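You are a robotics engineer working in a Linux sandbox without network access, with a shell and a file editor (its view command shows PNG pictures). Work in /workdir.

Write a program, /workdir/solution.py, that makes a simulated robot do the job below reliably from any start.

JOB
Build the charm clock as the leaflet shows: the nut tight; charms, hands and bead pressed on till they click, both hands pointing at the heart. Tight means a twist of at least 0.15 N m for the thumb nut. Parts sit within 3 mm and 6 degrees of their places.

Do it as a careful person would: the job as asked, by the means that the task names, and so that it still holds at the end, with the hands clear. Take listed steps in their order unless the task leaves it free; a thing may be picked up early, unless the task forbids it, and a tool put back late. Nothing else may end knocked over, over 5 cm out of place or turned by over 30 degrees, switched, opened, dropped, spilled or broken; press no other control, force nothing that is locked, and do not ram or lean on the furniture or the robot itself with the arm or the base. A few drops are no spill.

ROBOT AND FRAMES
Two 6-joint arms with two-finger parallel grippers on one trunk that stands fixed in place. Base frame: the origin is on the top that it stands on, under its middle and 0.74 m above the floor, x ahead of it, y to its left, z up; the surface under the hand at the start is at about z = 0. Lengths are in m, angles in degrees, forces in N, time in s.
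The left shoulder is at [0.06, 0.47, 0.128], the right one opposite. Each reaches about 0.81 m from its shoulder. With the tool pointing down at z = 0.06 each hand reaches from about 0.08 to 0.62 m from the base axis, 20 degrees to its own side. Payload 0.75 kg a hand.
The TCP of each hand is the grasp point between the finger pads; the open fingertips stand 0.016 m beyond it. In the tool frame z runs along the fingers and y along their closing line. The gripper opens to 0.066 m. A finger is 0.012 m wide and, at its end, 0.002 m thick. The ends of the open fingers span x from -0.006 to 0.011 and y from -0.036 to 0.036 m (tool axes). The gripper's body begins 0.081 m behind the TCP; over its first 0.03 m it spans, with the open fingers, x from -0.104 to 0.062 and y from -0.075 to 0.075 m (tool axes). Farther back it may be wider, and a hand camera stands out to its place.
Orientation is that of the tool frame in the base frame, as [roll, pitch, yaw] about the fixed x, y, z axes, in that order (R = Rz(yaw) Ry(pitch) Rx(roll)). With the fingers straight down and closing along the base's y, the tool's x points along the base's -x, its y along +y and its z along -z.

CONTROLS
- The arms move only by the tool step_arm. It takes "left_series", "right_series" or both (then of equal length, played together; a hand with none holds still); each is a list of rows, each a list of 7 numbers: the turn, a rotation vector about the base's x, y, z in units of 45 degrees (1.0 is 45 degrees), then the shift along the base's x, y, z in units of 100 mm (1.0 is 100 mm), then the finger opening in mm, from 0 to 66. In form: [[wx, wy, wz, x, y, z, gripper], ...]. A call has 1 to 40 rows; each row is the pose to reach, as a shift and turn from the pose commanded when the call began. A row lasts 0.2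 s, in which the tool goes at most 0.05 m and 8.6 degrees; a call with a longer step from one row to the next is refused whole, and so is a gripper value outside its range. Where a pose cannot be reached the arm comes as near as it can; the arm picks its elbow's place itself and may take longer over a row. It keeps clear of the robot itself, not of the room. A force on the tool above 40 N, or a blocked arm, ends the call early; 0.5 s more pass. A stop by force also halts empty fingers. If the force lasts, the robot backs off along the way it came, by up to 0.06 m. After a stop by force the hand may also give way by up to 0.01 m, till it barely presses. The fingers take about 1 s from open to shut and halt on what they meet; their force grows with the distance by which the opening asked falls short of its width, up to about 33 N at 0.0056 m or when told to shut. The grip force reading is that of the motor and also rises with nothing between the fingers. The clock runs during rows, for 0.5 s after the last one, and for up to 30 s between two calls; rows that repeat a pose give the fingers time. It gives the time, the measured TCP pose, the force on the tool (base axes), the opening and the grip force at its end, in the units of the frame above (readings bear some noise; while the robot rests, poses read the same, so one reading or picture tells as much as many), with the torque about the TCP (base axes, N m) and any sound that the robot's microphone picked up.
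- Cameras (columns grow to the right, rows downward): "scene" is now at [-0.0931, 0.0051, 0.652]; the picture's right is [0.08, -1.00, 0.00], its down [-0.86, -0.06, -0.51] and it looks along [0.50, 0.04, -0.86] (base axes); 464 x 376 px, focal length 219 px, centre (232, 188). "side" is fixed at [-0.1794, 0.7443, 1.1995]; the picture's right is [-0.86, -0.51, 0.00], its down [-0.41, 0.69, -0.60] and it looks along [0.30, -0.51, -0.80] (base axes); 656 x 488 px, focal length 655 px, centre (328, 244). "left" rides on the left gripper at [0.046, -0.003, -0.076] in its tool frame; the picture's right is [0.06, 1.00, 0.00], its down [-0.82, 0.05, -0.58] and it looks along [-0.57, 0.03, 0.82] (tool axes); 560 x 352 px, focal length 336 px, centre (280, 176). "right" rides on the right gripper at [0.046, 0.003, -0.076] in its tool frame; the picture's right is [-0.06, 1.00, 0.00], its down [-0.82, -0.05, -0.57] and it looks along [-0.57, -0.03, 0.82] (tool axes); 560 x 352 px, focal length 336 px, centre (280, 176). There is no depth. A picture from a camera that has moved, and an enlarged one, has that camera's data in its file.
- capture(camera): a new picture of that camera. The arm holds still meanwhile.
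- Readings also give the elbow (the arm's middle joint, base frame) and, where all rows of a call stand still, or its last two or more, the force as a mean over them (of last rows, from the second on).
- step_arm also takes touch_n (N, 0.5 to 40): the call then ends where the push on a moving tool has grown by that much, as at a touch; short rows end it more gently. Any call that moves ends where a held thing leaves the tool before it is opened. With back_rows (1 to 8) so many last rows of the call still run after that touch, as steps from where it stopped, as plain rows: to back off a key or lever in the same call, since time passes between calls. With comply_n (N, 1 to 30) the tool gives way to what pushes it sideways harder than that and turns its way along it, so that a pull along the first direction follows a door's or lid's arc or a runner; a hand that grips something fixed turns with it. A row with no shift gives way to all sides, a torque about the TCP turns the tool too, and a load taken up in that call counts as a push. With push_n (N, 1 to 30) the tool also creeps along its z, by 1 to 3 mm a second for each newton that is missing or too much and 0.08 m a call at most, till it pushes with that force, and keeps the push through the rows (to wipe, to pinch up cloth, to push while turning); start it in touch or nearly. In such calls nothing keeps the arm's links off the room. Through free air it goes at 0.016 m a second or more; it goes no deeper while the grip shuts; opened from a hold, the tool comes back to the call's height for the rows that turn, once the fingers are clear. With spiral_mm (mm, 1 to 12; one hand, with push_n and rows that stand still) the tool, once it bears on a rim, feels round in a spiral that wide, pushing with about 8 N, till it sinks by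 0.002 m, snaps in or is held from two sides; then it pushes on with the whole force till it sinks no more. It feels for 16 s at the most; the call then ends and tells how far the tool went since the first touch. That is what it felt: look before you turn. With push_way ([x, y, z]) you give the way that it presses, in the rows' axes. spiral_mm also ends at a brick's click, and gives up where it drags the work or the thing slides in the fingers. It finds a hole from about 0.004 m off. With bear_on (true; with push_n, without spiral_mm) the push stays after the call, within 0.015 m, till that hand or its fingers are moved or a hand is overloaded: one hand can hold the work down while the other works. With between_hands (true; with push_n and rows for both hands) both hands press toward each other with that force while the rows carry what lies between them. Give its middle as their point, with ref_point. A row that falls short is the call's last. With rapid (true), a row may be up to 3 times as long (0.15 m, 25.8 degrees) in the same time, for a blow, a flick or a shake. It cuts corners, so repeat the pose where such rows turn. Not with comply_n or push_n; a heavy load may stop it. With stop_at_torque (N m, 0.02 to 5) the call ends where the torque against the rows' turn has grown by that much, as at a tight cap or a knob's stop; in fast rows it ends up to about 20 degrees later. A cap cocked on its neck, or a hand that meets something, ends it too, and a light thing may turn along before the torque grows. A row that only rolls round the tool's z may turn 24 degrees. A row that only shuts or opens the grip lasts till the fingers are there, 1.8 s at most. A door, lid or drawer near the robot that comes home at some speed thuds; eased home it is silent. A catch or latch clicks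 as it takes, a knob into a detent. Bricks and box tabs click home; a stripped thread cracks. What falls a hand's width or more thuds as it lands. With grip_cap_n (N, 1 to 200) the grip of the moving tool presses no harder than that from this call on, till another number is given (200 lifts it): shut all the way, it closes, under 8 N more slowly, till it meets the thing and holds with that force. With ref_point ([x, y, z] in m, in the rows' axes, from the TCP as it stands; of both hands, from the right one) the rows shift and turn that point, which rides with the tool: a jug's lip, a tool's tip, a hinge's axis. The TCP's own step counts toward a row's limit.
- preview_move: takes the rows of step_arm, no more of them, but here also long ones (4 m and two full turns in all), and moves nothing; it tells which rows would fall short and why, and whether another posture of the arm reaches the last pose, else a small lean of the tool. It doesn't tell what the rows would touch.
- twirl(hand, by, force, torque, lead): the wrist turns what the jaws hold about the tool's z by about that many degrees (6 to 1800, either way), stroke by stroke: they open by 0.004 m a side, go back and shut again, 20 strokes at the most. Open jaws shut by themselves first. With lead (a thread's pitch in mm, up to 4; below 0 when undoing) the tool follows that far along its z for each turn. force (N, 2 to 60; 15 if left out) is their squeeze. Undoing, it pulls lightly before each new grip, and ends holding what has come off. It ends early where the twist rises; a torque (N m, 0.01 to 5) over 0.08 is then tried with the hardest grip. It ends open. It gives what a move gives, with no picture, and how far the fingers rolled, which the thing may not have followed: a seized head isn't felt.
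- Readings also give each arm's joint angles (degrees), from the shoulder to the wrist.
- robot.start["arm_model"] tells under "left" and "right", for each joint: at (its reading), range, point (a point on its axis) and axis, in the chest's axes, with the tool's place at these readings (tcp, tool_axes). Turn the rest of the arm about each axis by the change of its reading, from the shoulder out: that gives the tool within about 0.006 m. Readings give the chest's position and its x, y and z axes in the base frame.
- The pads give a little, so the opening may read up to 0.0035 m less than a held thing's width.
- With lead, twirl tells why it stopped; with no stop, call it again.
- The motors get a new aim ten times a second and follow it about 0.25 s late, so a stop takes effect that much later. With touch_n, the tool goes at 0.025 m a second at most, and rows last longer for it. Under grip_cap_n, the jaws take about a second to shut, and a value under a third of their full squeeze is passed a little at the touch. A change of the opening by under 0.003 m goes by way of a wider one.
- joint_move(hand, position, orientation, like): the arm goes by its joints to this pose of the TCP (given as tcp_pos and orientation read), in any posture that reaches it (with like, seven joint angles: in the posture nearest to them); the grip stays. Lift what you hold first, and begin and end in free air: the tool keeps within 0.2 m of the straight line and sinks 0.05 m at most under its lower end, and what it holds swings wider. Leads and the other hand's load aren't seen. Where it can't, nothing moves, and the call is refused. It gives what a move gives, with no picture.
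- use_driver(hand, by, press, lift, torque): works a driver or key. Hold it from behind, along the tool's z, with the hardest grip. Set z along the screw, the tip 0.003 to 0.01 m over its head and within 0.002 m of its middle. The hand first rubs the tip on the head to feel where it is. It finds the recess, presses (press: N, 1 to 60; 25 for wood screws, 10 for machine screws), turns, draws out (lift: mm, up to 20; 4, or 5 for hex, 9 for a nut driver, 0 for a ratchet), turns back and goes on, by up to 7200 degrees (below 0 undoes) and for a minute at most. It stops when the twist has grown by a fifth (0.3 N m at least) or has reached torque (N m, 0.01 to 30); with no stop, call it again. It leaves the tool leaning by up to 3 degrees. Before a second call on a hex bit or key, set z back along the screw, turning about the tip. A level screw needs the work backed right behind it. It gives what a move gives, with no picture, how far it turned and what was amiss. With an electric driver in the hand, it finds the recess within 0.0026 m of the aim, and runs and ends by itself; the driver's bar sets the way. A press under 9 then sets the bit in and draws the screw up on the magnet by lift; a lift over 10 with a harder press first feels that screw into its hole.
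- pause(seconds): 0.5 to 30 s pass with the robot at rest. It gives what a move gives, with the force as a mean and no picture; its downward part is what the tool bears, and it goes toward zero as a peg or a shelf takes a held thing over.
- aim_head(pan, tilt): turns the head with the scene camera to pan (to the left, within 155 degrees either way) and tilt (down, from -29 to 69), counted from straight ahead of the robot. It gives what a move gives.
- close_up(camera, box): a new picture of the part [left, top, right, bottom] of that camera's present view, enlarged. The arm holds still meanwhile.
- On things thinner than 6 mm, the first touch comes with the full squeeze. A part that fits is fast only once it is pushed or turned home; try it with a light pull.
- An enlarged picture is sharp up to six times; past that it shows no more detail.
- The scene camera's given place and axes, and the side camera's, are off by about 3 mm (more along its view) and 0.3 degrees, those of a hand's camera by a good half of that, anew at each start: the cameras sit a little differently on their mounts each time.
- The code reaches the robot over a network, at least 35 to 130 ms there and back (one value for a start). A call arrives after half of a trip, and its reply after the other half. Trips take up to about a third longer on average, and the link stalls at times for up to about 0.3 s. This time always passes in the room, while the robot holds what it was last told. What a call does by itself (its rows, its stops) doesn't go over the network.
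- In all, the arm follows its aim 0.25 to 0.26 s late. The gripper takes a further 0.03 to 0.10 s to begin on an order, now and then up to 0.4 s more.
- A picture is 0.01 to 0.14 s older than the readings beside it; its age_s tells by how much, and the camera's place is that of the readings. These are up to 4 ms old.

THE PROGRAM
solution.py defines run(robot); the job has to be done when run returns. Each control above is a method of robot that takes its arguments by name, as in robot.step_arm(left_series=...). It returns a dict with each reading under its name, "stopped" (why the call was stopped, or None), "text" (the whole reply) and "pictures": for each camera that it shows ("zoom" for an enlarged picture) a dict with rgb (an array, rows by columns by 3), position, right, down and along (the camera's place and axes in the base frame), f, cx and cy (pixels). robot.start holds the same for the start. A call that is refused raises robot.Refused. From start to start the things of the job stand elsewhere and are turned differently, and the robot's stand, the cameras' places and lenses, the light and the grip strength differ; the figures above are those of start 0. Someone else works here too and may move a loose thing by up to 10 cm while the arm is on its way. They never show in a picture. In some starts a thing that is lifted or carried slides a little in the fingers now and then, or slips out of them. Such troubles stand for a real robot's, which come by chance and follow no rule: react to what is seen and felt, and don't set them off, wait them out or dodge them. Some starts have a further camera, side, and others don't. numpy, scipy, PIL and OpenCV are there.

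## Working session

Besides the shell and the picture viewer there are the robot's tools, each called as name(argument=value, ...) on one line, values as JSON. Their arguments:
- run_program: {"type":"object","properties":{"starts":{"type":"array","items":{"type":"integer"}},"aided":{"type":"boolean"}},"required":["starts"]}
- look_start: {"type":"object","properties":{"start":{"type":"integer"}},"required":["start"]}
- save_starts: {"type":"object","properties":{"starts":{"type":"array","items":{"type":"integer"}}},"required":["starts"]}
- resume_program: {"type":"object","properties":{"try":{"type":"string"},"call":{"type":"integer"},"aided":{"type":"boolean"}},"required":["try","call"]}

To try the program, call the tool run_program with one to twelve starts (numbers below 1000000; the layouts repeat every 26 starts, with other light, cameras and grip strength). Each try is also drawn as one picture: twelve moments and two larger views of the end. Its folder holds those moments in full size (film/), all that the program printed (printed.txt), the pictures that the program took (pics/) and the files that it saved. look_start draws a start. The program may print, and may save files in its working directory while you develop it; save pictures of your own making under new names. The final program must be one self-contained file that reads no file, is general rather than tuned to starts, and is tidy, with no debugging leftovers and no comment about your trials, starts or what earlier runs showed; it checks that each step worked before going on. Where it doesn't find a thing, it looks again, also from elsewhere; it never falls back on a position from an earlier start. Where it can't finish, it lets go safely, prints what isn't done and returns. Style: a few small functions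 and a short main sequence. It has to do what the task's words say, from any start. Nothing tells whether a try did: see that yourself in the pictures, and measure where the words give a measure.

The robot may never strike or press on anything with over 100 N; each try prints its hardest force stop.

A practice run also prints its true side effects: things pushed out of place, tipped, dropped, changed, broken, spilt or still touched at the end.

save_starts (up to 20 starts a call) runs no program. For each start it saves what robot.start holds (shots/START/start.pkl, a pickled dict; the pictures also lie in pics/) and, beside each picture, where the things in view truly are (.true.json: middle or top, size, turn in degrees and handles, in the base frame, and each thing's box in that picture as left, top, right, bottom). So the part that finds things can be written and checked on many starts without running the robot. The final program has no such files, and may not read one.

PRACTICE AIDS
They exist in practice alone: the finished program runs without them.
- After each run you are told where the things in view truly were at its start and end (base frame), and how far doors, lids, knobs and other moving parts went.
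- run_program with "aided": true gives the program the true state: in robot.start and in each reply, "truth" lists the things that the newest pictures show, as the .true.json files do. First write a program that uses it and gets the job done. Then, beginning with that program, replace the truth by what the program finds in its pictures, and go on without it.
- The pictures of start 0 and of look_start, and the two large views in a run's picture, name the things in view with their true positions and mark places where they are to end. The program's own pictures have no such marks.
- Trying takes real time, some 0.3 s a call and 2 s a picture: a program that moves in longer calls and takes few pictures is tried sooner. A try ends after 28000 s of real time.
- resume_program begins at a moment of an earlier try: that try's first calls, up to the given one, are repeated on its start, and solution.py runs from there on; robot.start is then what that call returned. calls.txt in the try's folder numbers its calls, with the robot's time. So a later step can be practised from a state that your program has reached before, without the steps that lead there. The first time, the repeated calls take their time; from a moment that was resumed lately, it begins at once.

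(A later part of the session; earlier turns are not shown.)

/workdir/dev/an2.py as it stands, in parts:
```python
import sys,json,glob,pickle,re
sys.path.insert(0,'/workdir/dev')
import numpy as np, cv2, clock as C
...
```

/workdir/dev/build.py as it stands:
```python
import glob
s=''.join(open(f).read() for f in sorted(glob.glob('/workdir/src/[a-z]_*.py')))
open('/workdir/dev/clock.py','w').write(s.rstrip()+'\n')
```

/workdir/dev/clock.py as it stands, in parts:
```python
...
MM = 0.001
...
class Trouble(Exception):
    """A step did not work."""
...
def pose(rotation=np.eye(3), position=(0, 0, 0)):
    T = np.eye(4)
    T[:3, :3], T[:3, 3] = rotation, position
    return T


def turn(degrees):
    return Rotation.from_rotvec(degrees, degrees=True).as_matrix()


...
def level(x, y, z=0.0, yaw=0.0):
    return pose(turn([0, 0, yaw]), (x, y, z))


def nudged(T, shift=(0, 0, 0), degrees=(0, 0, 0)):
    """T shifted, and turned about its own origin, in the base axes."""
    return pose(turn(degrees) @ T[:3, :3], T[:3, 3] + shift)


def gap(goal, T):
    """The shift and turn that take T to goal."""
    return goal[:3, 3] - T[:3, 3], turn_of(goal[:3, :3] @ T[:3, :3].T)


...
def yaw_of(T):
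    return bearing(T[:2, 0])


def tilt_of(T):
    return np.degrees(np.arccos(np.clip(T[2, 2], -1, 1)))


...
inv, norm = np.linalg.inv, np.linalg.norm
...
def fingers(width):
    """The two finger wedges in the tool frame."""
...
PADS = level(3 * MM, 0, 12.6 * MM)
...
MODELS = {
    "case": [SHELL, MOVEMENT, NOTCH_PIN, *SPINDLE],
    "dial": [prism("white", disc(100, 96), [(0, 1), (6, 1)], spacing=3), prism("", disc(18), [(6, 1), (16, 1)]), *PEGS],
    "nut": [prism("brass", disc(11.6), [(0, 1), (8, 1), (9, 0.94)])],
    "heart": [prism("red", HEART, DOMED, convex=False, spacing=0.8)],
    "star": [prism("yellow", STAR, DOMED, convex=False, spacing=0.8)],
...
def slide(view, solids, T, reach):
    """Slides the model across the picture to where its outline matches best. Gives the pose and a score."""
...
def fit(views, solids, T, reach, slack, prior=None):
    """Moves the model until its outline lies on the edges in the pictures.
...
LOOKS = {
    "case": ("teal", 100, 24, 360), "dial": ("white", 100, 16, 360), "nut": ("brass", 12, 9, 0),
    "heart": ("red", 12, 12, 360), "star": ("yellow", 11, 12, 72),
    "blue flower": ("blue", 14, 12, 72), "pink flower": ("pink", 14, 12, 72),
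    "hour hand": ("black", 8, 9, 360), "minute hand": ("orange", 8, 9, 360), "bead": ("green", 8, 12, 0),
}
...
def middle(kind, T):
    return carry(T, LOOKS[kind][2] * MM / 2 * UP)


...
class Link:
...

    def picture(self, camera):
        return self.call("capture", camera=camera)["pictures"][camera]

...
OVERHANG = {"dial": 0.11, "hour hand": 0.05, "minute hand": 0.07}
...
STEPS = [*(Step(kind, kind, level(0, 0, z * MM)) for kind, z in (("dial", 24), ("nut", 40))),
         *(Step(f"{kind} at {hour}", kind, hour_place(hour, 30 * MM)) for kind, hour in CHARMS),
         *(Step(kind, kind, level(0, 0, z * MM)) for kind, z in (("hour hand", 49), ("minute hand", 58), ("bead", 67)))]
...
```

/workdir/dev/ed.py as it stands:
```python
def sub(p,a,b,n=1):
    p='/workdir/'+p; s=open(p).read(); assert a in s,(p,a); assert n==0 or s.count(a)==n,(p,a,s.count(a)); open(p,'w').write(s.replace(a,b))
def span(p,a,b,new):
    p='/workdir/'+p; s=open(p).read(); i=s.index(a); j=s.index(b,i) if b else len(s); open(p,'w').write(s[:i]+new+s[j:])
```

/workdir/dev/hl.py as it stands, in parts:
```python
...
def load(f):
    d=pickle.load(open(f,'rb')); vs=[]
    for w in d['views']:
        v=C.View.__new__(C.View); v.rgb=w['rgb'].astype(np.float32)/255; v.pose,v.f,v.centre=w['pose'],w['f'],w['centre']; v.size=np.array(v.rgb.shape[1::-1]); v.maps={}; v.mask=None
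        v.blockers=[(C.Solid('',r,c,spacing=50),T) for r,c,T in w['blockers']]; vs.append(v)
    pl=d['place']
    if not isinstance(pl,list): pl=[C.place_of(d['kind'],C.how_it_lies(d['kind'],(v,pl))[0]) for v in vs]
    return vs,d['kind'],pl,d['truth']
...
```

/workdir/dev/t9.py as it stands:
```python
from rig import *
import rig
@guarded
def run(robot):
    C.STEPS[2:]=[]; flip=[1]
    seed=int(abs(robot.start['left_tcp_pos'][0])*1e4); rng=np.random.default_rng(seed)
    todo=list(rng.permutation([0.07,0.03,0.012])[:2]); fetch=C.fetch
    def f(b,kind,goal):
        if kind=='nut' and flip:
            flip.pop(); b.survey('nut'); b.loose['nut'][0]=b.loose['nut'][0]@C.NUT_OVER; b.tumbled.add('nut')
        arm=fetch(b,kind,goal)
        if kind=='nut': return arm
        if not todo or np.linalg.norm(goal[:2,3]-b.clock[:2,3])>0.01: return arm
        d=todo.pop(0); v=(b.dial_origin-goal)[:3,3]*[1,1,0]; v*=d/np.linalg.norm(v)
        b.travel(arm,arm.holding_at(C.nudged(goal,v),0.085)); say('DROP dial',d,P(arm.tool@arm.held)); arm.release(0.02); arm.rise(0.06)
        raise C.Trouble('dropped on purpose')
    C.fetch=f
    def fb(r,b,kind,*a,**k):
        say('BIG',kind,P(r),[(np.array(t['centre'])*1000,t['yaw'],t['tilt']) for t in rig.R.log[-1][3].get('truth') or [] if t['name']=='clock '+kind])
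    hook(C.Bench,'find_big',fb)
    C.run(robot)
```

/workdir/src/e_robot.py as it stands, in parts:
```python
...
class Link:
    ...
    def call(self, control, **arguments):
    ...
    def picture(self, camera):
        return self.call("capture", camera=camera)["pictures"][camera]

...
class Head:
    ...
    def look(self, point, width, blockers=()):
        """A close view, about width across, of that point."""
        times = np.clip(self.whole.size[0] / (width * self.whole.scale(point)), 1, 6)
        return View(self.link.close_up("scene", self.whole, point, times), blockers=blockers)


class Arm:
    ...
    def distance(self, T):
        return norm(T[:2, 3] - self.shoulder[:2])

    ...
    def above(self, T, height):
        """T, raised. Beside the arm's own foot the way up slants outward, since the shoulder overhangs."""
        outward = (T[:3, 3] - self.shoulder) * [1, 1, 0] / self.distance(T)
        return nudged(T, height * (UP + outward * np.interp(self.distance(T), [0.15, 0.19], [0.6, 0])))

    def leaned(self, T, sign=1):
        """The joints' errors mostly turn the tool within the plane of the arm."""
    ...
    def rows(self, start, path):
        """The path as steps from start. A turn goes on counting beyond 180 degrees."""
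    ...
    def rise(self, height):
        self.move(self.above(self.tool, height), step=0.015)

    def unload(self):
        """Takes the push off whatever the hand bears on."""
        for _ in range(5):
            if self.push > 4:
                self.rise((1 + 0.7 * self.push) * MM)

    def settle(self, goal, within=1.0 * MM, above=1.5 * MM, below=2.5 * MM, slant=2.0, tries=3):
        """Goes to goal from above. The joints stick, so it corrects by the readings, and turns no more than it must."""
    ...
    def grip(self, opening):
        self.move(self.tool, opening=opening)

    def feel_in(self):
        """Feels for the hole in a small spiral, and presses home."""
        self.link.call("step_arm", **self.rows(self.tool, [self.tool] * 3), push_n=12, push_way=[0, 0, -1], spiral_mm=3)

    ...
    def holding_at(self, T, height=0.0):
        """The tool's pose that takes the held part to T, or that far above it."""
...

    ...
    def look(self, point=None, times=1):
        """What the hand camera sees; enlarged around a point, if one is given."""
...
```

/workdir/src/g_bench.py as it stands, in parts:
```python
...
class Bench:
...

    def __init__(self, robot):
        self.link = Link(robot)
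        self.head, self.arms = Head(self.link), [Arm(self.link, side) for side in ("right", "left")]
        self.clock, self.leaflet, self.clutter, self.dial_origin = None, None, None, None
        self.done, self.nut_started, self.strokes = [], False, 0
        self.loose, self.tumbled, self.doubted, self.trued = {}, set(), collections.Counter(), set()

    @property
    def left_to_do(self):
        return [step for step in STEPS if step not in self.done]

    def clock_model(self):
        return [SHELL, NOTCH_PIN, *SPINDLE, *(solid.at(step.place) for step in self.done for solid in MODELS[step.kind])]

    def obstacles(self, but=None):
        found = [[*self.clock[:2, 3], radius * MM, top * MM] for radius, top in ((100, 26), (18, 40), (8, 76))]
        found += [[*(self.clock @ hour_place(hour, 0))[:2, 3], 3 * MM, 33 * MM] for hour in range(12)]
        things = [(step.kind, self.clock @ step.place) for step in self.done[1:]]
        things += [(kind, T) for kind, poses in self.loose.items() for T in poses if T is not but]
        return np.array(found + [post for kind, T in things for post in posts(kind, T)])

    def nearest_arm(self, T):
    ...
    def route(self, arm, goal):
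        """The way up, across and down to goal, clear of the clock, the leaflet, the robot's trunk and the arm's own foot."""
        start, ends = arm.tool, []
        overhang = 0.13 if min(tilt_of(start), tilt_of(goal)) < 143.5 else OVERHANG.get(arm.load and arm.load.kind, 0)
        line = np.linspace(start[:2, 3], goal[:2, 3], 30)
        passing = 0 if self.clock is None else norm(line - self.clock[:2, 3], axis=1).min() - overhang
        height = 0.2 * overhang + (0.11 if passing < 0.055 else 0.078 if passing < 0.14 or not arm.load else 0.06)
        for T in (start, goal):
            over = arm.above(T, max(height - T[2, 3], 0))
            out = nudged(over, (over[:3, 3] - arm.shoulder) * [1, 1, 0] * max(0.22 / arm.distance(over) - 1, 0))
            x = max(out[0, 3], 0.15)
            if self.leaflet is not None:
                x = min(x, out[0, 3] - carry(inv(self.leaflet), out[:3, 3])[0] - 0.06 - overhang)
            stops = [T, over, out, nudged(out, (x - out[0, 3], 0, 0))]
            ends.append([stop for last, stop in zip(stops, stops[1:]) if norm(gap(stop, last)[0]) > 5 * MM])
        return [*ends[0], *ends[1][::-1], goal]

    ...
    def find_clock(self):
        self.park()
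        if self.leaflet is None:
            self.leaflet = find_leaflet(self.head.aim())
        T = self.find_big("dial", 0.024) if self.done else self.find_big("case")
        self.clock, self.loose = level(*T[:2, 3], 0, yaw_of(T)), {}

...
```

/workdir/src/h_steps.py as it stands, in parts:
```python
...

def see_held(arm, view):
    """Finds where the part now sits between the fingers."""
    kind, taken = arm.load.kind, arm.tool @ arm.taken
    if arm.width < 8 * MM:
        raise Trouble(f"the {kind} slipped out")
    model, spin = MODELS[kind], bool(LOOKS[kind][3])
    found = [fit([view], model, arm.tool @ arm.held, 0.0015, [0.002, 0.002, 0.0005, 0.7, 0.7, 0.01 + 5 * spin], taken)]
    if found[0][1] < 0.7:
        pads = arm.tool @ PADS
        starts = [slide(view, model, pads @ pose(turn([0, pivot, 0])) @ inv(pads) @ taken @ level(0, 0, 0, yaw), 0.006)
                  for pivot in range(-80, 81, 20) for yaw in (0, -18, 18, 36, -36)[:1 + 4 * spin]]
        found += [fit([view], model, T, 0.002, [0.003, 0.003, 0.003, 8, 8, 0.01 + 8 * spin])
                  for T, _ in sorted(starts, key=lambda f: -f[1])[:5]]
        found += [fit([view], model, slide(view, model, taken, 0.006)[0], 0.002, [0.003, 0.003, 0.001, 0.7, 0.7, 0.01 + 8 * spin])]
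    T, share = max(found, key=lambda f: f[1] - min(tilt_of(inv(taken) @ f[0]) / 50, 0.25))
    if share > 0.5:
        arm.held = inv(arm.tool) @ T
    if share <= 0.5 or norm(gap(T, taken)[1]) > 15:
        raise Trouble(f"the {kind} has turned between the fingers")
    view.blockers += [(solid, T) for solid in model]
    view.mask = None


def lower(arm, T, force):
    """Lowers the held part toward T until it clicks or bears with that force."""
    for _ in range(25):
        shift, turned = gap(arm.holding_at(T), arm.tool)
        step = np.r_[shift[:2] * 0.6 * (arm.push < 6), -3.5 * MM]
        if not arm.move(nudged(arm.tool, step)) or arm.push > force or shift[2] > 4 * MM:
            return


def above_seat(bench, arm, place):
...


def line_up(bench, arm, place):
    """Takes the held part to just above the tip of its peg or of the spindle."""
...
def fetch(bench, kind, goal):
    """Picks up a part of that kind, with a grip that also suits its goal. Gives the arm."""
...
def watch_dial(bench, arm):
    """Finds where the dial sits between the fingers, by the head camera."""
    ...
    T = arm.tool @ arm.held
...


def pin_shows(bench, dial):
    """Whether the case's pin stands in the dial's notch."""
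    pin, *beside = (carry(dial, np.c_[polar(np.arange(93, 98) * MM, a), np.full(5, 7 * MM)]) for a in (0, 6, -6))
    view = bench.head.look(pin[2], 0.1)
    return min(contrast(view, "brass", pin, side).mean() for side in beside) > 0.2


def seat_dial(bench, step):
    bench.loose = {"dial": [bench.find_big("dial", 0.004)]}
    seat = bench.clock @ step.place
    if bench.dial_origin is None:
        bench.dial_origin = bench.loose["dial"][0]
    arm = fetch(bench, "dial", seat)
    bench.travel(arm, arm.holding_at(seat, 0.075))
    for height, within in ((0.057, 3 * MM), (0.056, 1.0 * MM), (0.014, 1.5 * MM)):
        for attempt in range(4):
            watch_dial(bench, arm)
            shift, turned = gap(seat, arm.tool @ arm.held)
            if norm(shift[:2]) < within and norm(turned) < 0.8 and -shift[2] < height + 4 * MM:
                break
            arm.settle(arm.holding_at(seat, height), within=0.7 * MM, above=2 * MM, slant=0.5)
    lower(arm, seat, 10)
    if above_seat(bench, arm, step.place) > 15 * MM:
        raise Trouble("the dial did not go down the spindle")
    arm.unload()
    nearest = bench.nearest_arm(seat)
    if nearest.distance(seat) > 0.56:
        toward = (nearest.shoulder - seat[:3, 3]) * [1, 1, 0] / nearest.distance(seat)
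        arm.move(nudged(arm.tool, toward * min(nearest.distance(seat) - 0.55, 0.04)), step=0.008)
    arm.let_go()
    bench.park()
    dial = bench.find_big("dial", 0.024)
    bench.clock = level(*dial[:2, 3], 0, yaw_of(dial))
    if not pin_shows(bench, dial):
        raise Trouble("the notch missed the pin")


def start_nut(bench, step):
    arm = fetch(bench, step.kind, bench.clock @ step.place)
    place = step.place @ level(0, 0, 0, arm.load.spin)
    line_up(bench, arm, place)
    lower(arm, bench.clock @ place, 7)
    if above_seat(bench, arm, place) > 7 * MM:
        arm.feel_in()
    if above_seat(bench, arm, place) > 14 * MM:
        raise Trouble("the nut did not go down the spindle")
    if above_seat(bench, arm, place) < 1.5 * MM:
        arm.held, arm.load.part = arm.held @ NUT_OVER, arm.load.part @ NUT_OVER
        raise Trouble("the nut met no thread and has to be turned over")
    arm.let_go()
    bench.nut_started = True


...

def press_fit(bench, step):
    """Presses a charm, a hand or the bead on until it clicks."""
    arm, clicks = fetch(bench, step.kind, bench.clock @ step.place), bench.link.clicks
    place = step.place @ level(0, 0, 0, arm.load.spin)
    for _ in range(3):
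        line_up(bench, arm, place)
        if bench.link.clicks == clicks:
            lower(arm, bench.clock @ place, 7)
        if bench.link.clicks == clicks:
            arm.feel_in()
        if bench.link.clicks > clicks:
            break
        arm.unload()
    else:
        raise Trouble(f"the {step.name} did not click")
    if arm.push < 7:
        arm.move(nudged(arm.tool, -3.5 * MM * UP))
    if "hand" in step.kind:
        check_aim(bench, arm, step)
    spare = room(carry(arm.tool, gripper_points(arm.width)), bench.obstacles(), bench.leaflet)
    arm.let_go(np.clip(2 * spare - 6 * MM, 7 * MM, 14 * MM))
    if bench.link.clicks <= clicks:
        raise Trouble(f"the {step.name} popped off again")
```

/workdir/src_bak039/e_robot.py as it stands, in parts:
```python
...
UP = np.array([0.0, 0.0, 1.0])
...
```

```bash
cd /workdir; awk -F'[\\[|]' '$2>=975 && $2<=1016' runs/046_start279/out.txt | cut -c1-130 | head -75;  awk -F'[\\[|]' '$2>=330 && $2<=353' runs/046_start278/out.txt | cut -c1-130
```

```text
[975|852s] PICK minute hand left cost 4.2 at [179.7 295.9   0.0] y103.6 t0.0 heading -76 tilt -10 spin 0
[976|856s]    l cmd[-86.7 271.3 -33.6]76° got[-83.9 268.2 -10.5] z78.9 F[-0.4  0.2  1.7] Tz0.00 w30.0 
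[977|856s]  sight minute hand [169.4 289.1  -0.8] y103.3 t0.3 d [-10.3  -6.8  -0.8] share 0.97
[978|858s]    l cmd[-12.0  -9.1 -37.1]2° got[-11.2  -9.2 -36.7] z41.3 F[0.7 0.2 1.5] Tz0.03 w30.0 
[979|859s]    l cmd[-0.9  0.1 -4.1]0° got[ 0.3  0.1 -3.9] z37.4 F[ 0.3 -0.4  2.4] Tz-0.02 w30.0 
[980|859s]  sight minute hand [168.9 288.9  -0.2] y103.2 t0.1 d [-0.4 -0.2  0.5] share 0.96
[981|860s]    l cmd[ -1.6   0.1 -14.8]0° got[ -3.2   0.4 -13.9] z22.9 F[0.9 0.3 1.1] Tz0.01 w30.0 
[982|860s]    l cmd[ 1.6 -0.4 -3.4]0° got[ 1.4 -0.8 -4.0] z18.9 F[ 0.8 -0.5  1.9] Tz0.00 w30.0 
[983|860s]  sight minute hand [169.3 288.8  -0.4] y103.3 t0.7 d [ 0.4 -0.1 -0.1] share 0.97
[984|862s]    l cmd[0.0 0.0 0.0]0° got[1.6 1.0 0.8] z18.8 F[-0.6  4.1  7.9] Tz-0.01 w14.9 
[985|867s]    l cmd[  92.2 -262.1  109.2]105° got[  88.6 -260.2  101.2] z120.0 F[-2.2  3.6 -0.7] Tz0.06 w14.9 
[986|867s]  held minute hand [ 4.4  0.1 18.0] d [-0.2  0.1  0.2] [-0.1  0.1 -0.7] share 0.91 
[986|867s]  clock [263.5  25.9   2.0] y-2.0 t0.0 d [-1.1 -0.3  0.4] lean [1.1 0.8 0.0] share 0.98
[987|869s]    l cmd[  2.7  -1.7 -16.6]2° got[  2.8  -4.4 -11.9] z107.7 F[ 0.4 -0.5  1.5] Tz0.00 w14.9 
[988|870s]    l cmd[-0.2  2.7 -5.9]0° got[ 0.9  2.8 -8.3] z99.4 F[ 1.7 -0.3  1.0] Tz-0.01 w14.9 
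[989|870s]    l cmd[-1.1 -0.1  0.0]0° got[-0.1  0.4 -0.7] z98.7 F[ 1.5 -2.1  0.0] Tz-0.01 w14.9 
[990|870s]  held minute hand [ 4.7  0.1 17.6] d [ 0.3  0.0 -0.4] [-0.1 -0.0 -0.6] share 1.00 
[990|870s]  follow [263.4  25.7   2.0] y-1.9 t0.0 d [-0.1 -0.2  0.0] share 0.96
[990|870s]  lower from [ -0.9  -0.6 -20.2] [-0.0 -0.0  0.1]
[991|872s]    l cmd[-0.5 -0.3 -3.5]0° got[ 0.1  0.4 -2.2] z96.1 F[ 1.2 -1.7  2.1] Tz0.01 w14.9 
[992|872s]    l cmd[-0.6 -0.6 -3.5]0° got[ 0.0 -0.2 -2.4] z93.7 F[ 1.9 -1.3  1.7] Tz-0.04 w14.9 
[993|873s]    l cmd[-0.6 -0.5 -3.5]0° got[ 0.3 -0.5 -0.8] z92.9 F[ 1.7 -0.1  7.9] Tz-0.04 w14.9 
[993|873s]  lowered to [ -1.3  -0.3 -14.8] [ 0.2  0.1 -0.0] F8
[994|886s] SPIRAL None it sank and bears again, or is held from two sides; the comm
[995|888s]    l cmd[ 1.0  1.0 50.5]0° got[ 0.2  1.0 38.1] z115.7 F[-0.3 -0.9 -2.5] Tz-0.03 w14.9 
[996|888s]  held minute hand [ 3.6  0.2 17.3] d [-1.1  0.1 -0.3] [ 0.1 -0.3  0.7] share 0.96 
[996|888s]  clock [263.1  25.2   1.9] y-1.9 t0.0 d [-0.3 -0.5 -0.1] lean [1.0 0.8 0.0] share 0.98
[997|890s]    l cmd[  1.8  -0.4 -13.5]1° got[ 2.5 -1.2 -9.9] z105.3 F[ 3.2 -5.5  0.0] Tz-0.02 w14.9 
[998|890s]    l cmd[-0.6  0.7 -4.5]0° got[-0.3  0.9 -3.2] z102.1 F[ 3.6 -6.1 -0.5] Tz-0.04 w14.9 
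[999|891s]    l cmd[-0.3 -0.2 -3.5]0° got[ 0.3 -0.3 -2.1] z100.0 F[ 3.4 -4.8  0.1] Tz-0.04 w14.9 
[1000|891s]  held minute hand [ 3.6  0.2 17.5] d [-0.0 -0.0  0.2] [ 0.0  0.0 -0.1] share 0.99 
[1000|891s]  follow [263.0  25.0   2.0] y-1.8 t0.0 d [-0.1 -0.2  0.1] share 0.97
[1000|891s]  lower from [ -0.2   0.2 -21.5] [ 0.7  0.3 -0.0]
[1001|892s]    l cmd[-0.1  0.1 -3.5]0° got[ 0.2  0.5 -1.9] z97.5 F[ 2.6 -3.2  0.4] Tz-0.03 w14.9 
[1002|893s]    l cmd[-0.2 -0.1 -3.5]0° got[ 0.1  0.1 -2.7] z94.8 F[ 1.6 -4.0 -0.1] Tz-0.04 w14.9 
[1003|894s]    l cmd[-0.3 -0.2 -3.5]0° got[-0.1 -0.3 -1.3] z93.5 F[ 1.4 -2.5  0.1] Tz-0.03 w14.9 
[1004|895s]    l cmd[-0.2 -0.0 -3.5]0° got[-0.1 -0.2 -1.4] z92.1 F[ 1.7 -3.1  0.5] Tz-0.06 w14.9 
[1005|896s]    l cmd[-0.2  0.1 -3.5]0° got[ 0.1 -0.4 -0.3] z91.8 F[ 2.2 -3.7  6.9] Tz0.02 w14.9 
[1006|897s]    l cmd[ 0.0  0.0 -3.5]0° got[ 0.3 -0.3 -0.2] z91.6 F[ 1.1 -1.1 10.4] Tz-0.02 w14.9 
[1006|897s]  lowered to [ -0.7   0.9 -13.8] [ 1.8  0.7 -0.0] F10
[1007|905s] SPIRAL None it sank and bears again, or is held from two sides; the comm
[1008|906s]    l cmd[ 4.1 -3.0 50.0]3° got[ 1.8 -2.2 50.7] z128.5 F[-2.3  4.3 -0.9] Tz0.01 w14.9 
[1009|906s]  held minute hand [ 3.4  0.2 17.5] d [-0.1  0.0  0.1] [-0.0 -0.1  0.1] share 0.97 
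[1009|906s]  clock [260.0  28.1   1.9] y-2.4 t0.0 d [-3.1  3.1 -0.1] lean [1.0 0.8 0.0] share 0.97
[1010|908s]    l cmd[ -0.2   2.5 -24.7]1° got[  2.1  -0.7 -18.4] z109.4 F[-0.8 -0.7  1.6] Tz-0.03 w14.9 
[1011|909s]    l cmd[-2.3  3.3 -8.1]0° got[ -2.1   4.0 -13.0] z96.4 F[-0.1 -2.6  1.3] Tz-0.02 w14.9 
[1012|909s]  held minute hand [ 3.6  0.2 17.3] d [ 0.1 -0.0 -0.2] [0.0 0.1 0.0] share 1.00 
[1012|909s]  follow [259.8  27.8   2.0] y-2.4 t0.0 d [-0.1 -0.2  0.1] share 0.97
[1012|909s]  lower from [ -0.2  -0.5 -17.6] [-0.4 -0.0 -0.3]
[1013|910s]    l cmd[-0.1 -0.3 -3.5]0° got[ 0.7  0.1 -1.9] z93.3 F[ 1.3 -2.3  0.0] Tz0.00 w14.9 
[1014|911s]    l cmd[-0.6 -0.4 -3.5]0° got[-0.1 -0.2 -1.9] z91.4 F[ 1.4 -2.2  5.8] Tz0.00 w14.9 
[1015|912s]    l cmd[-0.5 -0.2 -3.5]0° got[ 0.3 -0.5 -0.2] z91.2 F[ 1.7 -1.0 10.2] Tz-0.03 w14.9 
[1015|912s]  lowered to [ -1.1   0.1 -13.6] [-0.0  0.2 -0.2] F10
[1016|926s] SPIRAL None it sank and bears again, or is held from two sides; the comm
[1016|926s] !! press_fit the minute hand did not click
[1016|926s] TAKE_STOCK clicks 13 done 15
[330|374s]  held blue flower [ 2.2  1.0 17.3] d [-1.6  0.1 -1.2] [-0.6 -0.9 -0.8] share 0.93 
[330|374s]  clock [178.5 233.4   2.1] y-67.9 t0.0 d [-1.7  6.1  1.5] lean [-2.6 -2.4  0.0] share 0.98
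[331|376s]    l cmd[ -4.4   8.6 -40.2]2° got[ -5.3   7.1 -40.4] z66.5 F[ 0.2 -0.4  1.5] Tz0.01 w26.7 
[332|376s]    l cmd[ 0.8  1.5 -3.9]0° got[ 0.8  1.6 -4.0] z62.5 F[ 0.1 -0.3  1.5] Tz0.01 w26.7 
[333|376s]  held blue flower [ 2.1  1.0 17.6] d [-0.1 -0.0  0.2] [ 0.2 -0.1  0.2] share 1.00 
[333|376s]  follow [176.7 233.7   1.5] y-68.2 t0.0 d [-1.8  0.2 -0.5] share 0.89
[334|377s]    l cmd[-2.3 -0.0 -2.2]0° got[-2.9  0.6 -2.9] z59.6 F[ 0.1 -0.6  2.3] Tz0.02 w26.7 
[335|377s]  held blue flower [ 2.2  1.0 17.4] d [ 0.1  0.0 -0.2] [-0.0 -0.0  0.1] share 1.00 
[335|377s]  follow [176.3 233.7   1.5] y-68.3 t0.0 d [-0.5  0.0 -0.1] share 0.90
[335|377s]  lower from [  0.1  -0.8 -10.6] [ 0.2  0.3 -0.2]
[336|379s]    l cmd[ 0.1 -0.5 -3.5]0° got[-0.6 -0.3 -3.2] z56.4 F[-0.3 -0.7  1.4] Tz0.06 w26.7 
[337|379s]    l cmd[ 0.5 -0.3 -3.5]0° got[-0.1 -0.7 -3.0] z53.4 F[-0.2 -0.9  1.5] Tz0.03 w26.7 
[338|380s]    l cmd[ 0.5  0.1 -3.5]0° got[ 0.9  0.0 -4.1] z49.3 F[-0.1 -1.7  1.8] Tz0.05 w26.7 
[339|381s]    l cmd[-0.0  0.1 -3.5]0° got[ 0.3 -0.1 -1.3] z48.0 F[-3.2  4.0 17.5] Tz0.06 w26.7 
[339|381s]  lowered to [-0.3  0.3  1.0] [0.2 0.2 0.0] F18
[340|382s] SPIRAL None it sank and bears again, or is held from two sides; the comm
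[341|383s]    l cmd[0.0 0.0 6.5]0° got[-0.5  1.0  2.9] z50.9 F[ 0.9 -3.0 -2.7] Tz-0.04 w26.4 
[342|385s]    l cmd[ 0.2 -0.7 48.1]0° got[ 3.5 -4.4 50.5] z101.4 F[ 2.2 -2.4  0.0] Tz-0.03 w26.4 
[343|385s]  held blue flower [ 2.2  1.0 17.4] d [-0.0  0.0  0.0] [-0.2  0.2 -0.2] share 0.97 
[343|385s]  clock [177.2 235.0   2.0] y-67.7 t0.0 d [0.9 1.3 0.5] lean [-2.4 -2.6  0.0] share 0.98
[344|387s]    l cmd[ -3.8   4.7 -35.6]1° got[ -6.2   5.9 -32.1] z69.7 F[-0.2  0.3  0.3] Tz0.04 w26.4 
[345|388s]    l cmd[ 2.4 -1.2 -6.8]0° got[ 1.9 -2.2 -6.9] z62.8 F[-0.9 -0.8  1.4] Tz0.06 w26.4 
[346|388s]    l cmd[ 0.5  1.0 -2.3]0° got[ 0.3  1.0 -2.3] z60.5 F[ 0.9 -0.4  1.1] Tz0.04 w26.4 
[347|388s]  held blue flower [ 2.2  1.0 17.5] d [-0.0 -0.0  0.1] [ 0.2 -0.1  0.2] share 1.00 
[347|388s]  follow [176.4 234.5   2.0] y-67.9 t0.0 d [-0.8 -0.5 -0.1] share 0.86
[347|388s]  lower from [ -0.8  -1.0 -11.2] [0.7 0.2 0.2]
[348|389s]    l cmd[-0.5 -0.6 -3.5]0° got[-0.3 -0.7 -3.6] z57.2 F[-0.5 -0.6  1.7] Tz0.01 w26.4 
[349|390s]    l cmd[-0.3 -0.2 -3.5]0° got[-0.1  0.0 -4.4] z52.8 F[ 0.7 -1.0  0.5] Tz0.04 w26.4 
[350|391s]    l cmd[-0.2 -0.2 -3.5]0° got[-0.1 -0.4 -3.0] z49.8 F[0.4 0.6 1.6] Tz0.01 w26.4 
[351|392s]    l cmd[-0.2  0.1 -3.5]0° got[-0.1  0.1 -1.9] z47.9 F[-2.7  1.8 13.5] Tz0.10 w26.4 
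[351|392s]  lowered to [-0.2  0.0  1.7] [ 0.7  0.1 -0.0] F14
[352|394s] SPIRAL None it sank and bears again, or is held from two sides; the comm
[353|395s]    l cmd[0.0 0.0 5.3]0° got[-0.7  1.4  1.7] z49.6 F[ 1.2 -2.0 -3.8] Tz-0.04 w26.6 
```

```bash
cd /workdir; cat dev/ed.py; cat dev/t8.py | head -40; cat > /tmp/e1.py <<'E'
import sys; sys.path.insert(0,'/workdir/dev')
from ed import *
# slant with a wide load
sub('e_robot.py','''        outward = (T[:3, 3] - self.shoulder) * [1, 1, 0] / self.distance(T)
        return nudged(T, height * (UP + outward * np.interp(self.distance(T), [0.15, 0.19], [0.6, 0])))
''','''        outward = (T[:3, 3] - self.shoulder) * [1, 1, 0] / self.distance(T)
        slant = np.interp(self.distance(T) - 0.55 * self.overhang, [0.1, 0.15, 0.19], [1, 0.6, 0])
        return nudged(T, height * (UP + slant * outward))
''')
sub('e_robot.py','''    @property
    def push(self):''','''    @property
    def overhang(self):
        """How far the held part stands out from the fingers."""
        return OVERHANG.get(self.load and self.load.kind, 0)

    @property
    def push(self):''')
sub('g_bench.py',"else OVERHANG.get(arm.load and arm.load.kind, 0)","else arm.overhang")
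sub('g_bench.py',"self.clock, self.loose = level(*T[:2, 3], 0, yaw_of(T)), {}","self.clock, self.loose = level(*T[:2, 3], 0 if self.done else T[2, 3], yaw_of(T)), {}")
sub('e_robot.py','''    def feel_in(self):
        """Feels for the hole in a small spiral, and presses home."""
        self.link.call("step_arm", **self.rows(self.tool, [self.tool] * 3), push_n=12, push_way=[0, 0, -1], spiral_mm=3)''',
'''    def feel_in(self, width=3):
        """Feels for the hole in a spiral that many mm wide, and presses home."""
        self.link.call("step_arm", **self.rows(self.tool, [self.tool] * 3), push_n=12, push_way=[0, 0, -1], spiral_mm=width)''')
sub('h_steps.py','''            if norm(shift[:2]) < within and norm(turned) < 0.8 and -shift[2] < height + 4 * MM:
                break
            arm.settle(arm.holding_at(seat, height), within=0.7 * MM, above=2 * MM, slant=0.5)
    lower(arm, seat, 10)
''','''            if norm(shift[:2]) < within and norm(turned) < 0.8 and -shift[2] < height + 4 * MM:
                break
            if arm.push > 8:
                arm.feel_in()
                break
            arm.settle(arm.holding_at(seat, height), within=0.7 * MM, above=2 * MM, slant=0.5)
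    lower(arm, seat, 10)
''')
sub('h_steps.py','''    arm = fetch(bench, step.kind, bench.clock @ step.place)
    place = step.place @ level(0, 0, 0, arm.load.spin)
    line_up(bench, arm, place)
    lower(arm, bench.clock @ place, 7)
''','''    tumbled, arm = "nut" in bench.tumbled, fetch(bench, "nut", bench.clock @ step.place)
    place = step.place @ level(0, 0, 0, arm.load.spin)
    line_up(bench, arm, place)
    lower(arm, bench.clock @ place, 7)
''')
sub('h_steps.py',"    if above_seat(bench, arm, place) < 1.5 * MM:","    if tumbled and above_seat(bench, arm, place) < 1.5 * MM:")
E
python3 /tmp/e1.py; grep -n "dial" dev/t9.py | head
```

```text
def sub(p,a,b,n=1):
    p='/workdir/'+p; s=open(p).read(); assert a in s,(p,a); assert n==0 or s.count(a)==n,(p,a,s.count(a)); open(p,'w').write(s.replace(a,b))
def span(p,a,b,new):
    p='/workdir/'+p; s=open(p).read(); i=s.index(a); j=s.index(b,i) if b else len(s); open(p,'w').write(s[:i]+new+s[j:])
from drop import *
@guarded
def run(robot):
    C.STEPS[2:14]=[]
    dropper({'nut':[90,70],'hour hand':[90,80],'minute hand':[90,80],'bead':[90,70]},int(abs(robot.start['left_tcp_pos'][0])*1e4))
    C.run(robot)
14:        d=todo.pop(0); v=(b.dial_origin-goal)[:3,3]*[1,1,0]; v*=d/np.linalg.norm(v)
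15:        b.travel(arm,arm.holding_at(C.nudged(goal,v),0.085)); say('DROP dial',d,P(arm.tool@arm.held)); arm.release(0.02); arm.rise(0.06)Traceback (most recent call last):
  File "/tmp/e1.py", line 4, in <module>
    sub('e_robot.py','''        outward = (T[:3, 3] - self.shoulder) * [1, 1, 0] / self.distance(T)
    ~~~^^^^^^^^^^^^^^^^^^^^^^^^^^^^^^^^^^^^^^^^^^^^^^^^^^^^^^^^^^^^^^^^^^^^^^^^^^^^^^^^^^^^^^^^^^^^
            return nudged(T, height * (UP + outward * np.interp(self.distance(T), [0.15, 0.19], [0.6, 0])))
            ^^^^^^^^^^^^^^^^^^^^^^^^^^^^^^^^^^^^^^^^^^^^^^^^^^^^^^^^^^^^^^^^^^^^^^^^^^^^^^^^^^^^^^^^^^^^^^^
    ...<2 lines>...
            return nudged(T, height * (UP + slant * outward))
            ^^^^^^^^^^^^^^^^^^^^^^^^^^^^^^^^^^^^^^^^^^^^^^^^^
    ''')
    ^^^^
  File "/workdir/dev/ed.py", line 2, in sub
    p='/workdir/'+p; s=open(p).read(); assert a in s,(p,a); assert n==0 or s.count(a)==n,(p,a,s.count(a)); open(p,'w').write(s.replace(a,b))
                       ~~~~^^^
FileNotFoundError: [Errno 2] No such file or directory: '/workdir/e_robot.py'
```

```bash
cd /workdir; cat > /tmp/e1.py <<'E'
import sys; sys.path.insert(0,'/workdir/dev')
from ed import *
sub('src/e_robot.py','''        return nudged(T, height * (UP + outward * np.interp(self.distance(T), [0.15, 0.19], [0.6, 0])))
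''','''        slant = np.interp(self.distance(T) - 0.55 * self.overhang, [0.1, 0.15, 0.19], [1, 0.6, 0])
        return nudged(T, height * (UP + slant * outward))
''')
sub('src/e_robot.py','''    @property
    def push(self):''','''    @property
    def overhang(self):
        """How far the held part stands out from the fingers."""
        return OVERHANG.get(self.load and self.load.kind, 0)

    @property
    def push(self):''')
sub('src/g_bench.py',"else OVERHANG.get(arm.load and arm.load.kind, 0)","else arm.overhang")
sub('src/g_bench.py',"self.clock, self.loose = level(*T[:2, 3], 0, yaw_of(T)), {}","self.clock, self.loose = level(*T[:2, 3], 0 if self.done else T[2, 3], yaw_of(T)), {}")
sub('src/e_robot.py','''    def feel_in(self):
        """Feels for the hole in a small spiral, and presses home."""
        self.link.call("step_arm", **self.rows(self.tool, [self.tool] * 3), push_n=12, push_way=[0, 0, -1], spiral_mm=3)''',
'''    def feel_in(self, width=3):
        """Feels for the hole in a spiral that many mm wide, and presses home."""
        self.link.call("step_arm", **self.rows(self.tool, [self.tool] * 3), push_n=12, push_way=[0, 0, -1], spiral_mm=width)''')
span('src/h_steps.py','''    for height, within in ((0.057, 3 * MM)''','''        raise Trouble("the dial did not go down''','''    for height, within in ((0.057, 3 * MM), (0.056, 1.0 * MM), (0.014, 1.5 * MM)):
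        arm.unload()
        steer_dial(bench, arm, seat, height, within)
    lower(arm, seat, 10)
    if above_seat(bench, arm, step.place) > 15 * MM:
        arm.feel_in()
    if above_seat(bench, arm, step.place) > 15 * MM:
''')
sub('src/h_steps.py','''def pin_shows(''','''def steer_dial(bench, arm, seat, height, within):
    """Corrects the dial until it hangs that high over its seat, or bears on the spindle."""
    for _ in range(4):
        watch_dial(bench, arm)
        shift, turned = gap(seat, arm.tool @ arm.held)
        if arm.push > 10 or norm(shift[:2]) < within and norm(turned) < 0.8 and -shift[2] < height + 4 * MM:
            return
        arm.settle(arm.holding_at(seat, height), within=0.7 * MM, above=2 * MM, slant=0.5)


def pin_shows(''')
sub('src/h_steps.py','''    arm = fetch(bench, step.kind, bench.clock @ step.place)
    place = step.place @ level(0, 0, 0, arm.load.spin)
    line_up(bench, arm, place)
    lower(arm, bench.clock @ place, 7)
''','''    tumbled, arm = "nut" in bench.tumbled, fetch(bench, "nut", bench.clock @ step.place)
    place = step.place @ level(0, 0, 0, arm.load.spin)
    line_up(bench, arm, place)
    lower(arm, bench.clock @ place, 7)
''')
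sub('src/h_steps.py',"    if above_seat(bench, arm, place) < 1.5 * MM:","    if tumbled and above_seat(bench, arm, place) < 1.5 * MM:")
# bead: enlarged view
span('src/h_steps.py','def see_held(','def lower(','''def see_held(arm, whole):
    """Finds where the part now sits between the fingers. The small bead takes an enlarged picture."""
    kind, taken = arm.load.kind, arm.tool @ arm.taken
    if arm.width < 8 * MM:
        raise Trouble(f"the {kind} slipped out")
    model, spin = MODELS[kind], bool(LOOKS[kind][3])
    view = arm.look(middle(kind, taken), 3) if kind == "bead" else whole
    found = [fit([view], model, arm.tool @ arm.held, 0.0015, [0.002, 0.002, 0.0005, 0.7, 0.7, 0.01 + 5 * spin], taken)]
    if found[0][1] < 0.7:
        pads = arm.tool @ PADS
        starts = [slide(view, model, pads @ pose(turn([0, pivot, 0])) @ inv(pads) @ taken @ level(0, 0, 0, yaw), 0.006)
                  for pivot in range(-80, 81, 20) for yaw in (0, -18, 18, 36, -36)[:1 + 4 * spin]]
        found += [fit([view], model, T, 0.002, [0.003, 0.003, 0.003, 8, 8, 0.01 + 8 * spin])
                  for T, _ in sorted(starts, key=lambda f: -f[1])[:5]]
        found += [fit([view], model, slide(view, model, taken, 0.006)[0], 0.002, [0.003, 0.003, 0.001, 0.7, 0.7, 0.01 + 8 * spin])]
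    T, share = max(found, key=lambda f: f[1] - min(tilt_of(inv(taken) @ f[0]) / 50, 0.25))
    if share > 0.5:
        arm.held = inv(arm.tool) @ T
    if share <= 0.5 or norm(gap(T, taken)[1]) > 15:
        raise Trouble(f"the {kind} has turned between the fingers")
    whole.blockers += [(solid, T) for solid in model]
    whole.mask = None


''')
span('src/h_steps.py','def press_fit(','    if arm.push < 7:\n','''def press_home(bench, arm, place, clicks):
    """Sets the held part on its peg and presses. Tells whether there are then more clicks than before."""
    for width in (3, 4, 5):
        for action in (lambda: line_up(bench, arm, place), lambda: lower(arm, bench.clock @ place, 7),
                       lambda: arm.feel_in(width), lambda: lower(arm, bench.clock @ place, 14), arm.unload):
            if bench.link.clicks > clicks:
                return True
            action()
    return bench.link.clicks > clicks


def press_fit(bench, step):
    """Presses a charm, a hand or the bead on until it clicks."""
    clicks, arm = bench.link.clicks, fetch(bench, step.kind, bench.clock @ step.place)
    place = step.place @ level(0, 0, 0, arm.load.spin)
    if bench.link.clicks > clicks and norm(gap(bench.clock @ place, arm.tool @ arm.held)[1]) > 3.5:
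        arm.rise(0.03)  # It lay askew on its peg and clicked under the grip.
    if not press_home(bench, arm, place, clicks):
        raise Trouble(f"the {step.name} did not click")
''')
E
python3 /tmp/e1.py && python3 dev/build.py && tail -22 src/h_steps.py; python3 - <<'E'
import pickle
L=pickle.load(open('/workdir/runs/046_start274/log.pkl','rb'))
for n in (939,957,1024,1038): print(L[n-1][3]['text'][:700],'\n')
E
```

```text
            if bench.link.clicks > clicks:
                return True
            action()
    return bench.link.clicks > clicks


def press_fit(bench, step):
    """Presses a charm, a hand or the bead on until it clicks."""
    clicks, arm = bench.link.clicks, fetch(bench, step.kind, bench.clock @ step.place)
    place = step.place @ level(0, 0, 0, arm.load.spin)
    if bench.link.clicks > clicks and norm(gap(bench.clock @ place, arm.tool @ arm.held)[1]) > 3.5:
        arm.rise(0.03)  # It lay askew on its peg and clicked under the grip.
    if not press_home(bench, arm, place, clicks):
        raise Trouble(f"the {step.name} did not click")
    if arm.push < 7:
        arm.move(nudged(arm.tool, -3.5 * MM * UP))
    if "hand" in step.kind:
        check_aim(bench, arm, step)
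    spare = room(carry(arm.tool, gripper_points(arm.width)), bench.obstacles(), bench.leaflet)
    arm.let_go(np.clip(2 * spare - 6 * MM, 7 * MM, 14 * MM))
    if bench.link.clicks <= clicks:
        raise Trouble(f"the {step.name} popped off again")
t: 1066.5
left_tcp_pos: [0.3317, 0.4683, 0.2993]
left_orientation: [178.1, -2.4, 179.9]
left_wrist_force: [-0.1, 0.9, -0.1]
left_mean force: [-0.36, -0.03, -0.13]
left_wrist_torque: [0.03, 0.0, -0.03]
left_width: 0.0217
left_grasp_force: 0.1
left_joint angles: [1.7, -13.6, 0.0, 91.0, -1.9, 105.1, 1.1]
left_elbow: [0.0475, 0.469, 0.4345]
right_tcp_pos: [0.2577, -0.0004, 0.0885]
right_orientation: [179.4, 7.5, -20.9]
right_wrist_force: [0.4, -5.0, 5.6]
right_mean force: [0.76, 0.36, 9.03]
right_wrist_torque: [0.08, -0.02, -0.02]
right_width: 0.0142
right_grasp_force: 26.8
right_joint angles: [64.3, 34.3, 0.0, 66.5, 7.5, 80.5, -96.2]
right_elbow: [0.1535, -0.2737, 0.3415]
right joints allow a t 

t: 1096.1
left_tcp_pos: [0.3318, 0.4684, 0.2992]
left_orientation: [178.1, -2.4, 179.9]
left_wrist_force: [0.1, -0.6, -0.1]
left_mean force: [-0.07, 0.03, -0.08]
left_wrist_torque: [-0.01, 0.01, 0.01]
left_width: 0.0217
left_grasp_force: 0.1
left_joint angles: [1.7, -13.5, 0.0, 91.0, -1.9, 105.1, 1.1]
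left_elbow: [0.0475, 0.469, 0.4345]
right_tcp_pos: [0.258, 0.0029, 0.0882]
right_orientation: [179.3, 7.5, -20.2]
right_wrist_force: [-1.2, -5.4, 8.9]
right_mean force: [0.71, -0.21, 9.19]
right_wrist_torque: [-0.16, 0.08, 0.05]
right_width: 0.0142
right_grasp_force: 27.2
right_joint angles: [64.4, 35.2, 0.0, 64.9, 7.4, 81.4, -96.7]
right_elbow: [0.1546, -0.2686, 0.3396]
right joints allow a tu 

t: 1191.2
left_tcp_pos: [0.332, 0.4684, 0.2994]
left_orientation: [178.1, -2.5, 180.0]
left_wrist_force: [-0.3, -1.0, -0.3]
left_mean force: [-0.03, -0.05, 0.0]
left_wrist_torque: [0.03, -0.03, -0.03]
left_width: 0.0217
left_grasp_force: 0.1
left_joint angles: [1.7, -13.5, 0.0, 91.0, -1.9, 105.1, 1.1]
left_elbow: [0.0475, 0.469, 0.4345]
right_tcp_pos: [0.261, -0.0039, 0.0819]
right_orientation: [-179.1, 8.5, -48.6]
right_wrist_force: [-0.5, -2.1, 0.9]
right_mean force: [0.63, -0.08, 9.12]
right_wrist_torque: [0.11, -0.01, 0.02]
right_width: 0.014
right_grasp_force: 27.2
right_joint angles: [63.7, 30.4, 0.0, 74.5, 7.8, 71.2, -70.0]
right_elbow: [0.1511, -0.2872, 0.3572]
right joints allow a t 

t: 1218.7
left_tcp_pos: [0.332, 0.4684, 0.2994]
left_orientation: [178.1, -2.5, 180.0]
left_wrist_force: [-0.4, 0.0, -0.4]
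left_mean force: [0.03, 0.03, -0.08]
left_wrist_torque: [-0.01, -0.01, 0.01]
left_width: 0.0217
left_grasp_force: 0.0
left_joint angles: [1.7, -13.5, 0.0, 91.0, -1.9, 105.1, 1.1]
left_elbow: [0.0475, 0.469, 0.4345]
right_tcp_pos: [0.2541, 0.0013, 0.0862]
right_orientation: [-177.7, 8.2, -48.3]
right_wrist_force: [3.1, -0.1, 6.2]
right_mean force: [1.92, -1.51, 9.29]
right_wrist_torque: [0.12, -0.13, -0.03]
right_width: 0.014
right_grasp_force: 26.9
right_joint angles: [65.0, 29.6, 0.0, 75.0, 7.0, 70.1, -68.7]
right_elbow: [0.1419, -0.289, 0.3594]
right joints allow a tur 
```

```bash
cd /workdir; cat > /tmp/e2.py <<'E'
import sys; sys.path.insert(0,'/workdir/dev')
from ed import *
span('src/h_steps.py','def press_home(','    if arm.push < 7:\n','''def press_home(bench, arm, place, clicked):
    """Sets the held part on its peg and presses until it has clicked, feeling for the hole if need be."""
    for width in (3, 4, 5):
        if not clicked():
            arm.unload()
            line_up(bench, arm, place)
        if not clicked():
            lower(arm, bench.clock @ place, 7)
        if not clicked():
            arm.feel_in(width)
        if not clicked():
            lower(arm, bench.clock @ place, 14)


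def press_fit(bench, step):
    """Presses a charm, a hand or the bead on until it clicks."""
    clicked = bench.link.listen()
    arm = fetch(bench, step.kind, bench.clock @ step.place)
    place = step.place @ level(0, 0, 0, arm.load.spin)
    if clicked() and norm(gap(bench.clock @ place, arm.tool @ arm.held)[1]) > 3.5:
        arm.rise(0.03)  # It lay askew on its peg and clicked under the grip.
    press_home(bench, arm, place, clicked)
    if not clicked():
        raise Trouble(f"the {step.name} did not click")
''')
sub('src/h_steps.py','''    if bench.link.clicks <= clicks:
        raise Trouble(f"the {step.name} popped''','''    if not clicked():
        raise Trouble(f"the {step.name} popped''')
sub('src/e_robot.py','''    def picture(self, camera):''','''    def listen(self):
        """A test of whether, from now on, a part has clicked on."""
        before = self.clicks
        return lambda: self.clicks > before

    def picture(self, camera):''')
E
python3 /tmp/e2.py && python3 dev/build.py && cat > dev/t10.py <<'E'
from rig import *
@guarded
def run(robot):
    C.STEPS[2:14]=[]
    C.run(robot)
E
sed -i 's/hook(C.Arm,.feel_in.,lambda r,arm:/hook(C.Arm,"feel_in",lambda r,arm,*a:/' dev/rig.py; grep -n feel_in dev/*.py | grep -v clock.py; ./use.sh t10
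```

```text
dev/rig.py:107:    hook(C.Arm,"feel_in",lambda r,arm,*a:say('SPIRAL',arm.link.now.get('heard'),str(arm.link.now.get('stopped'))[30:90]))
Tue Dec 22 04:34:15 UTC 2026
```

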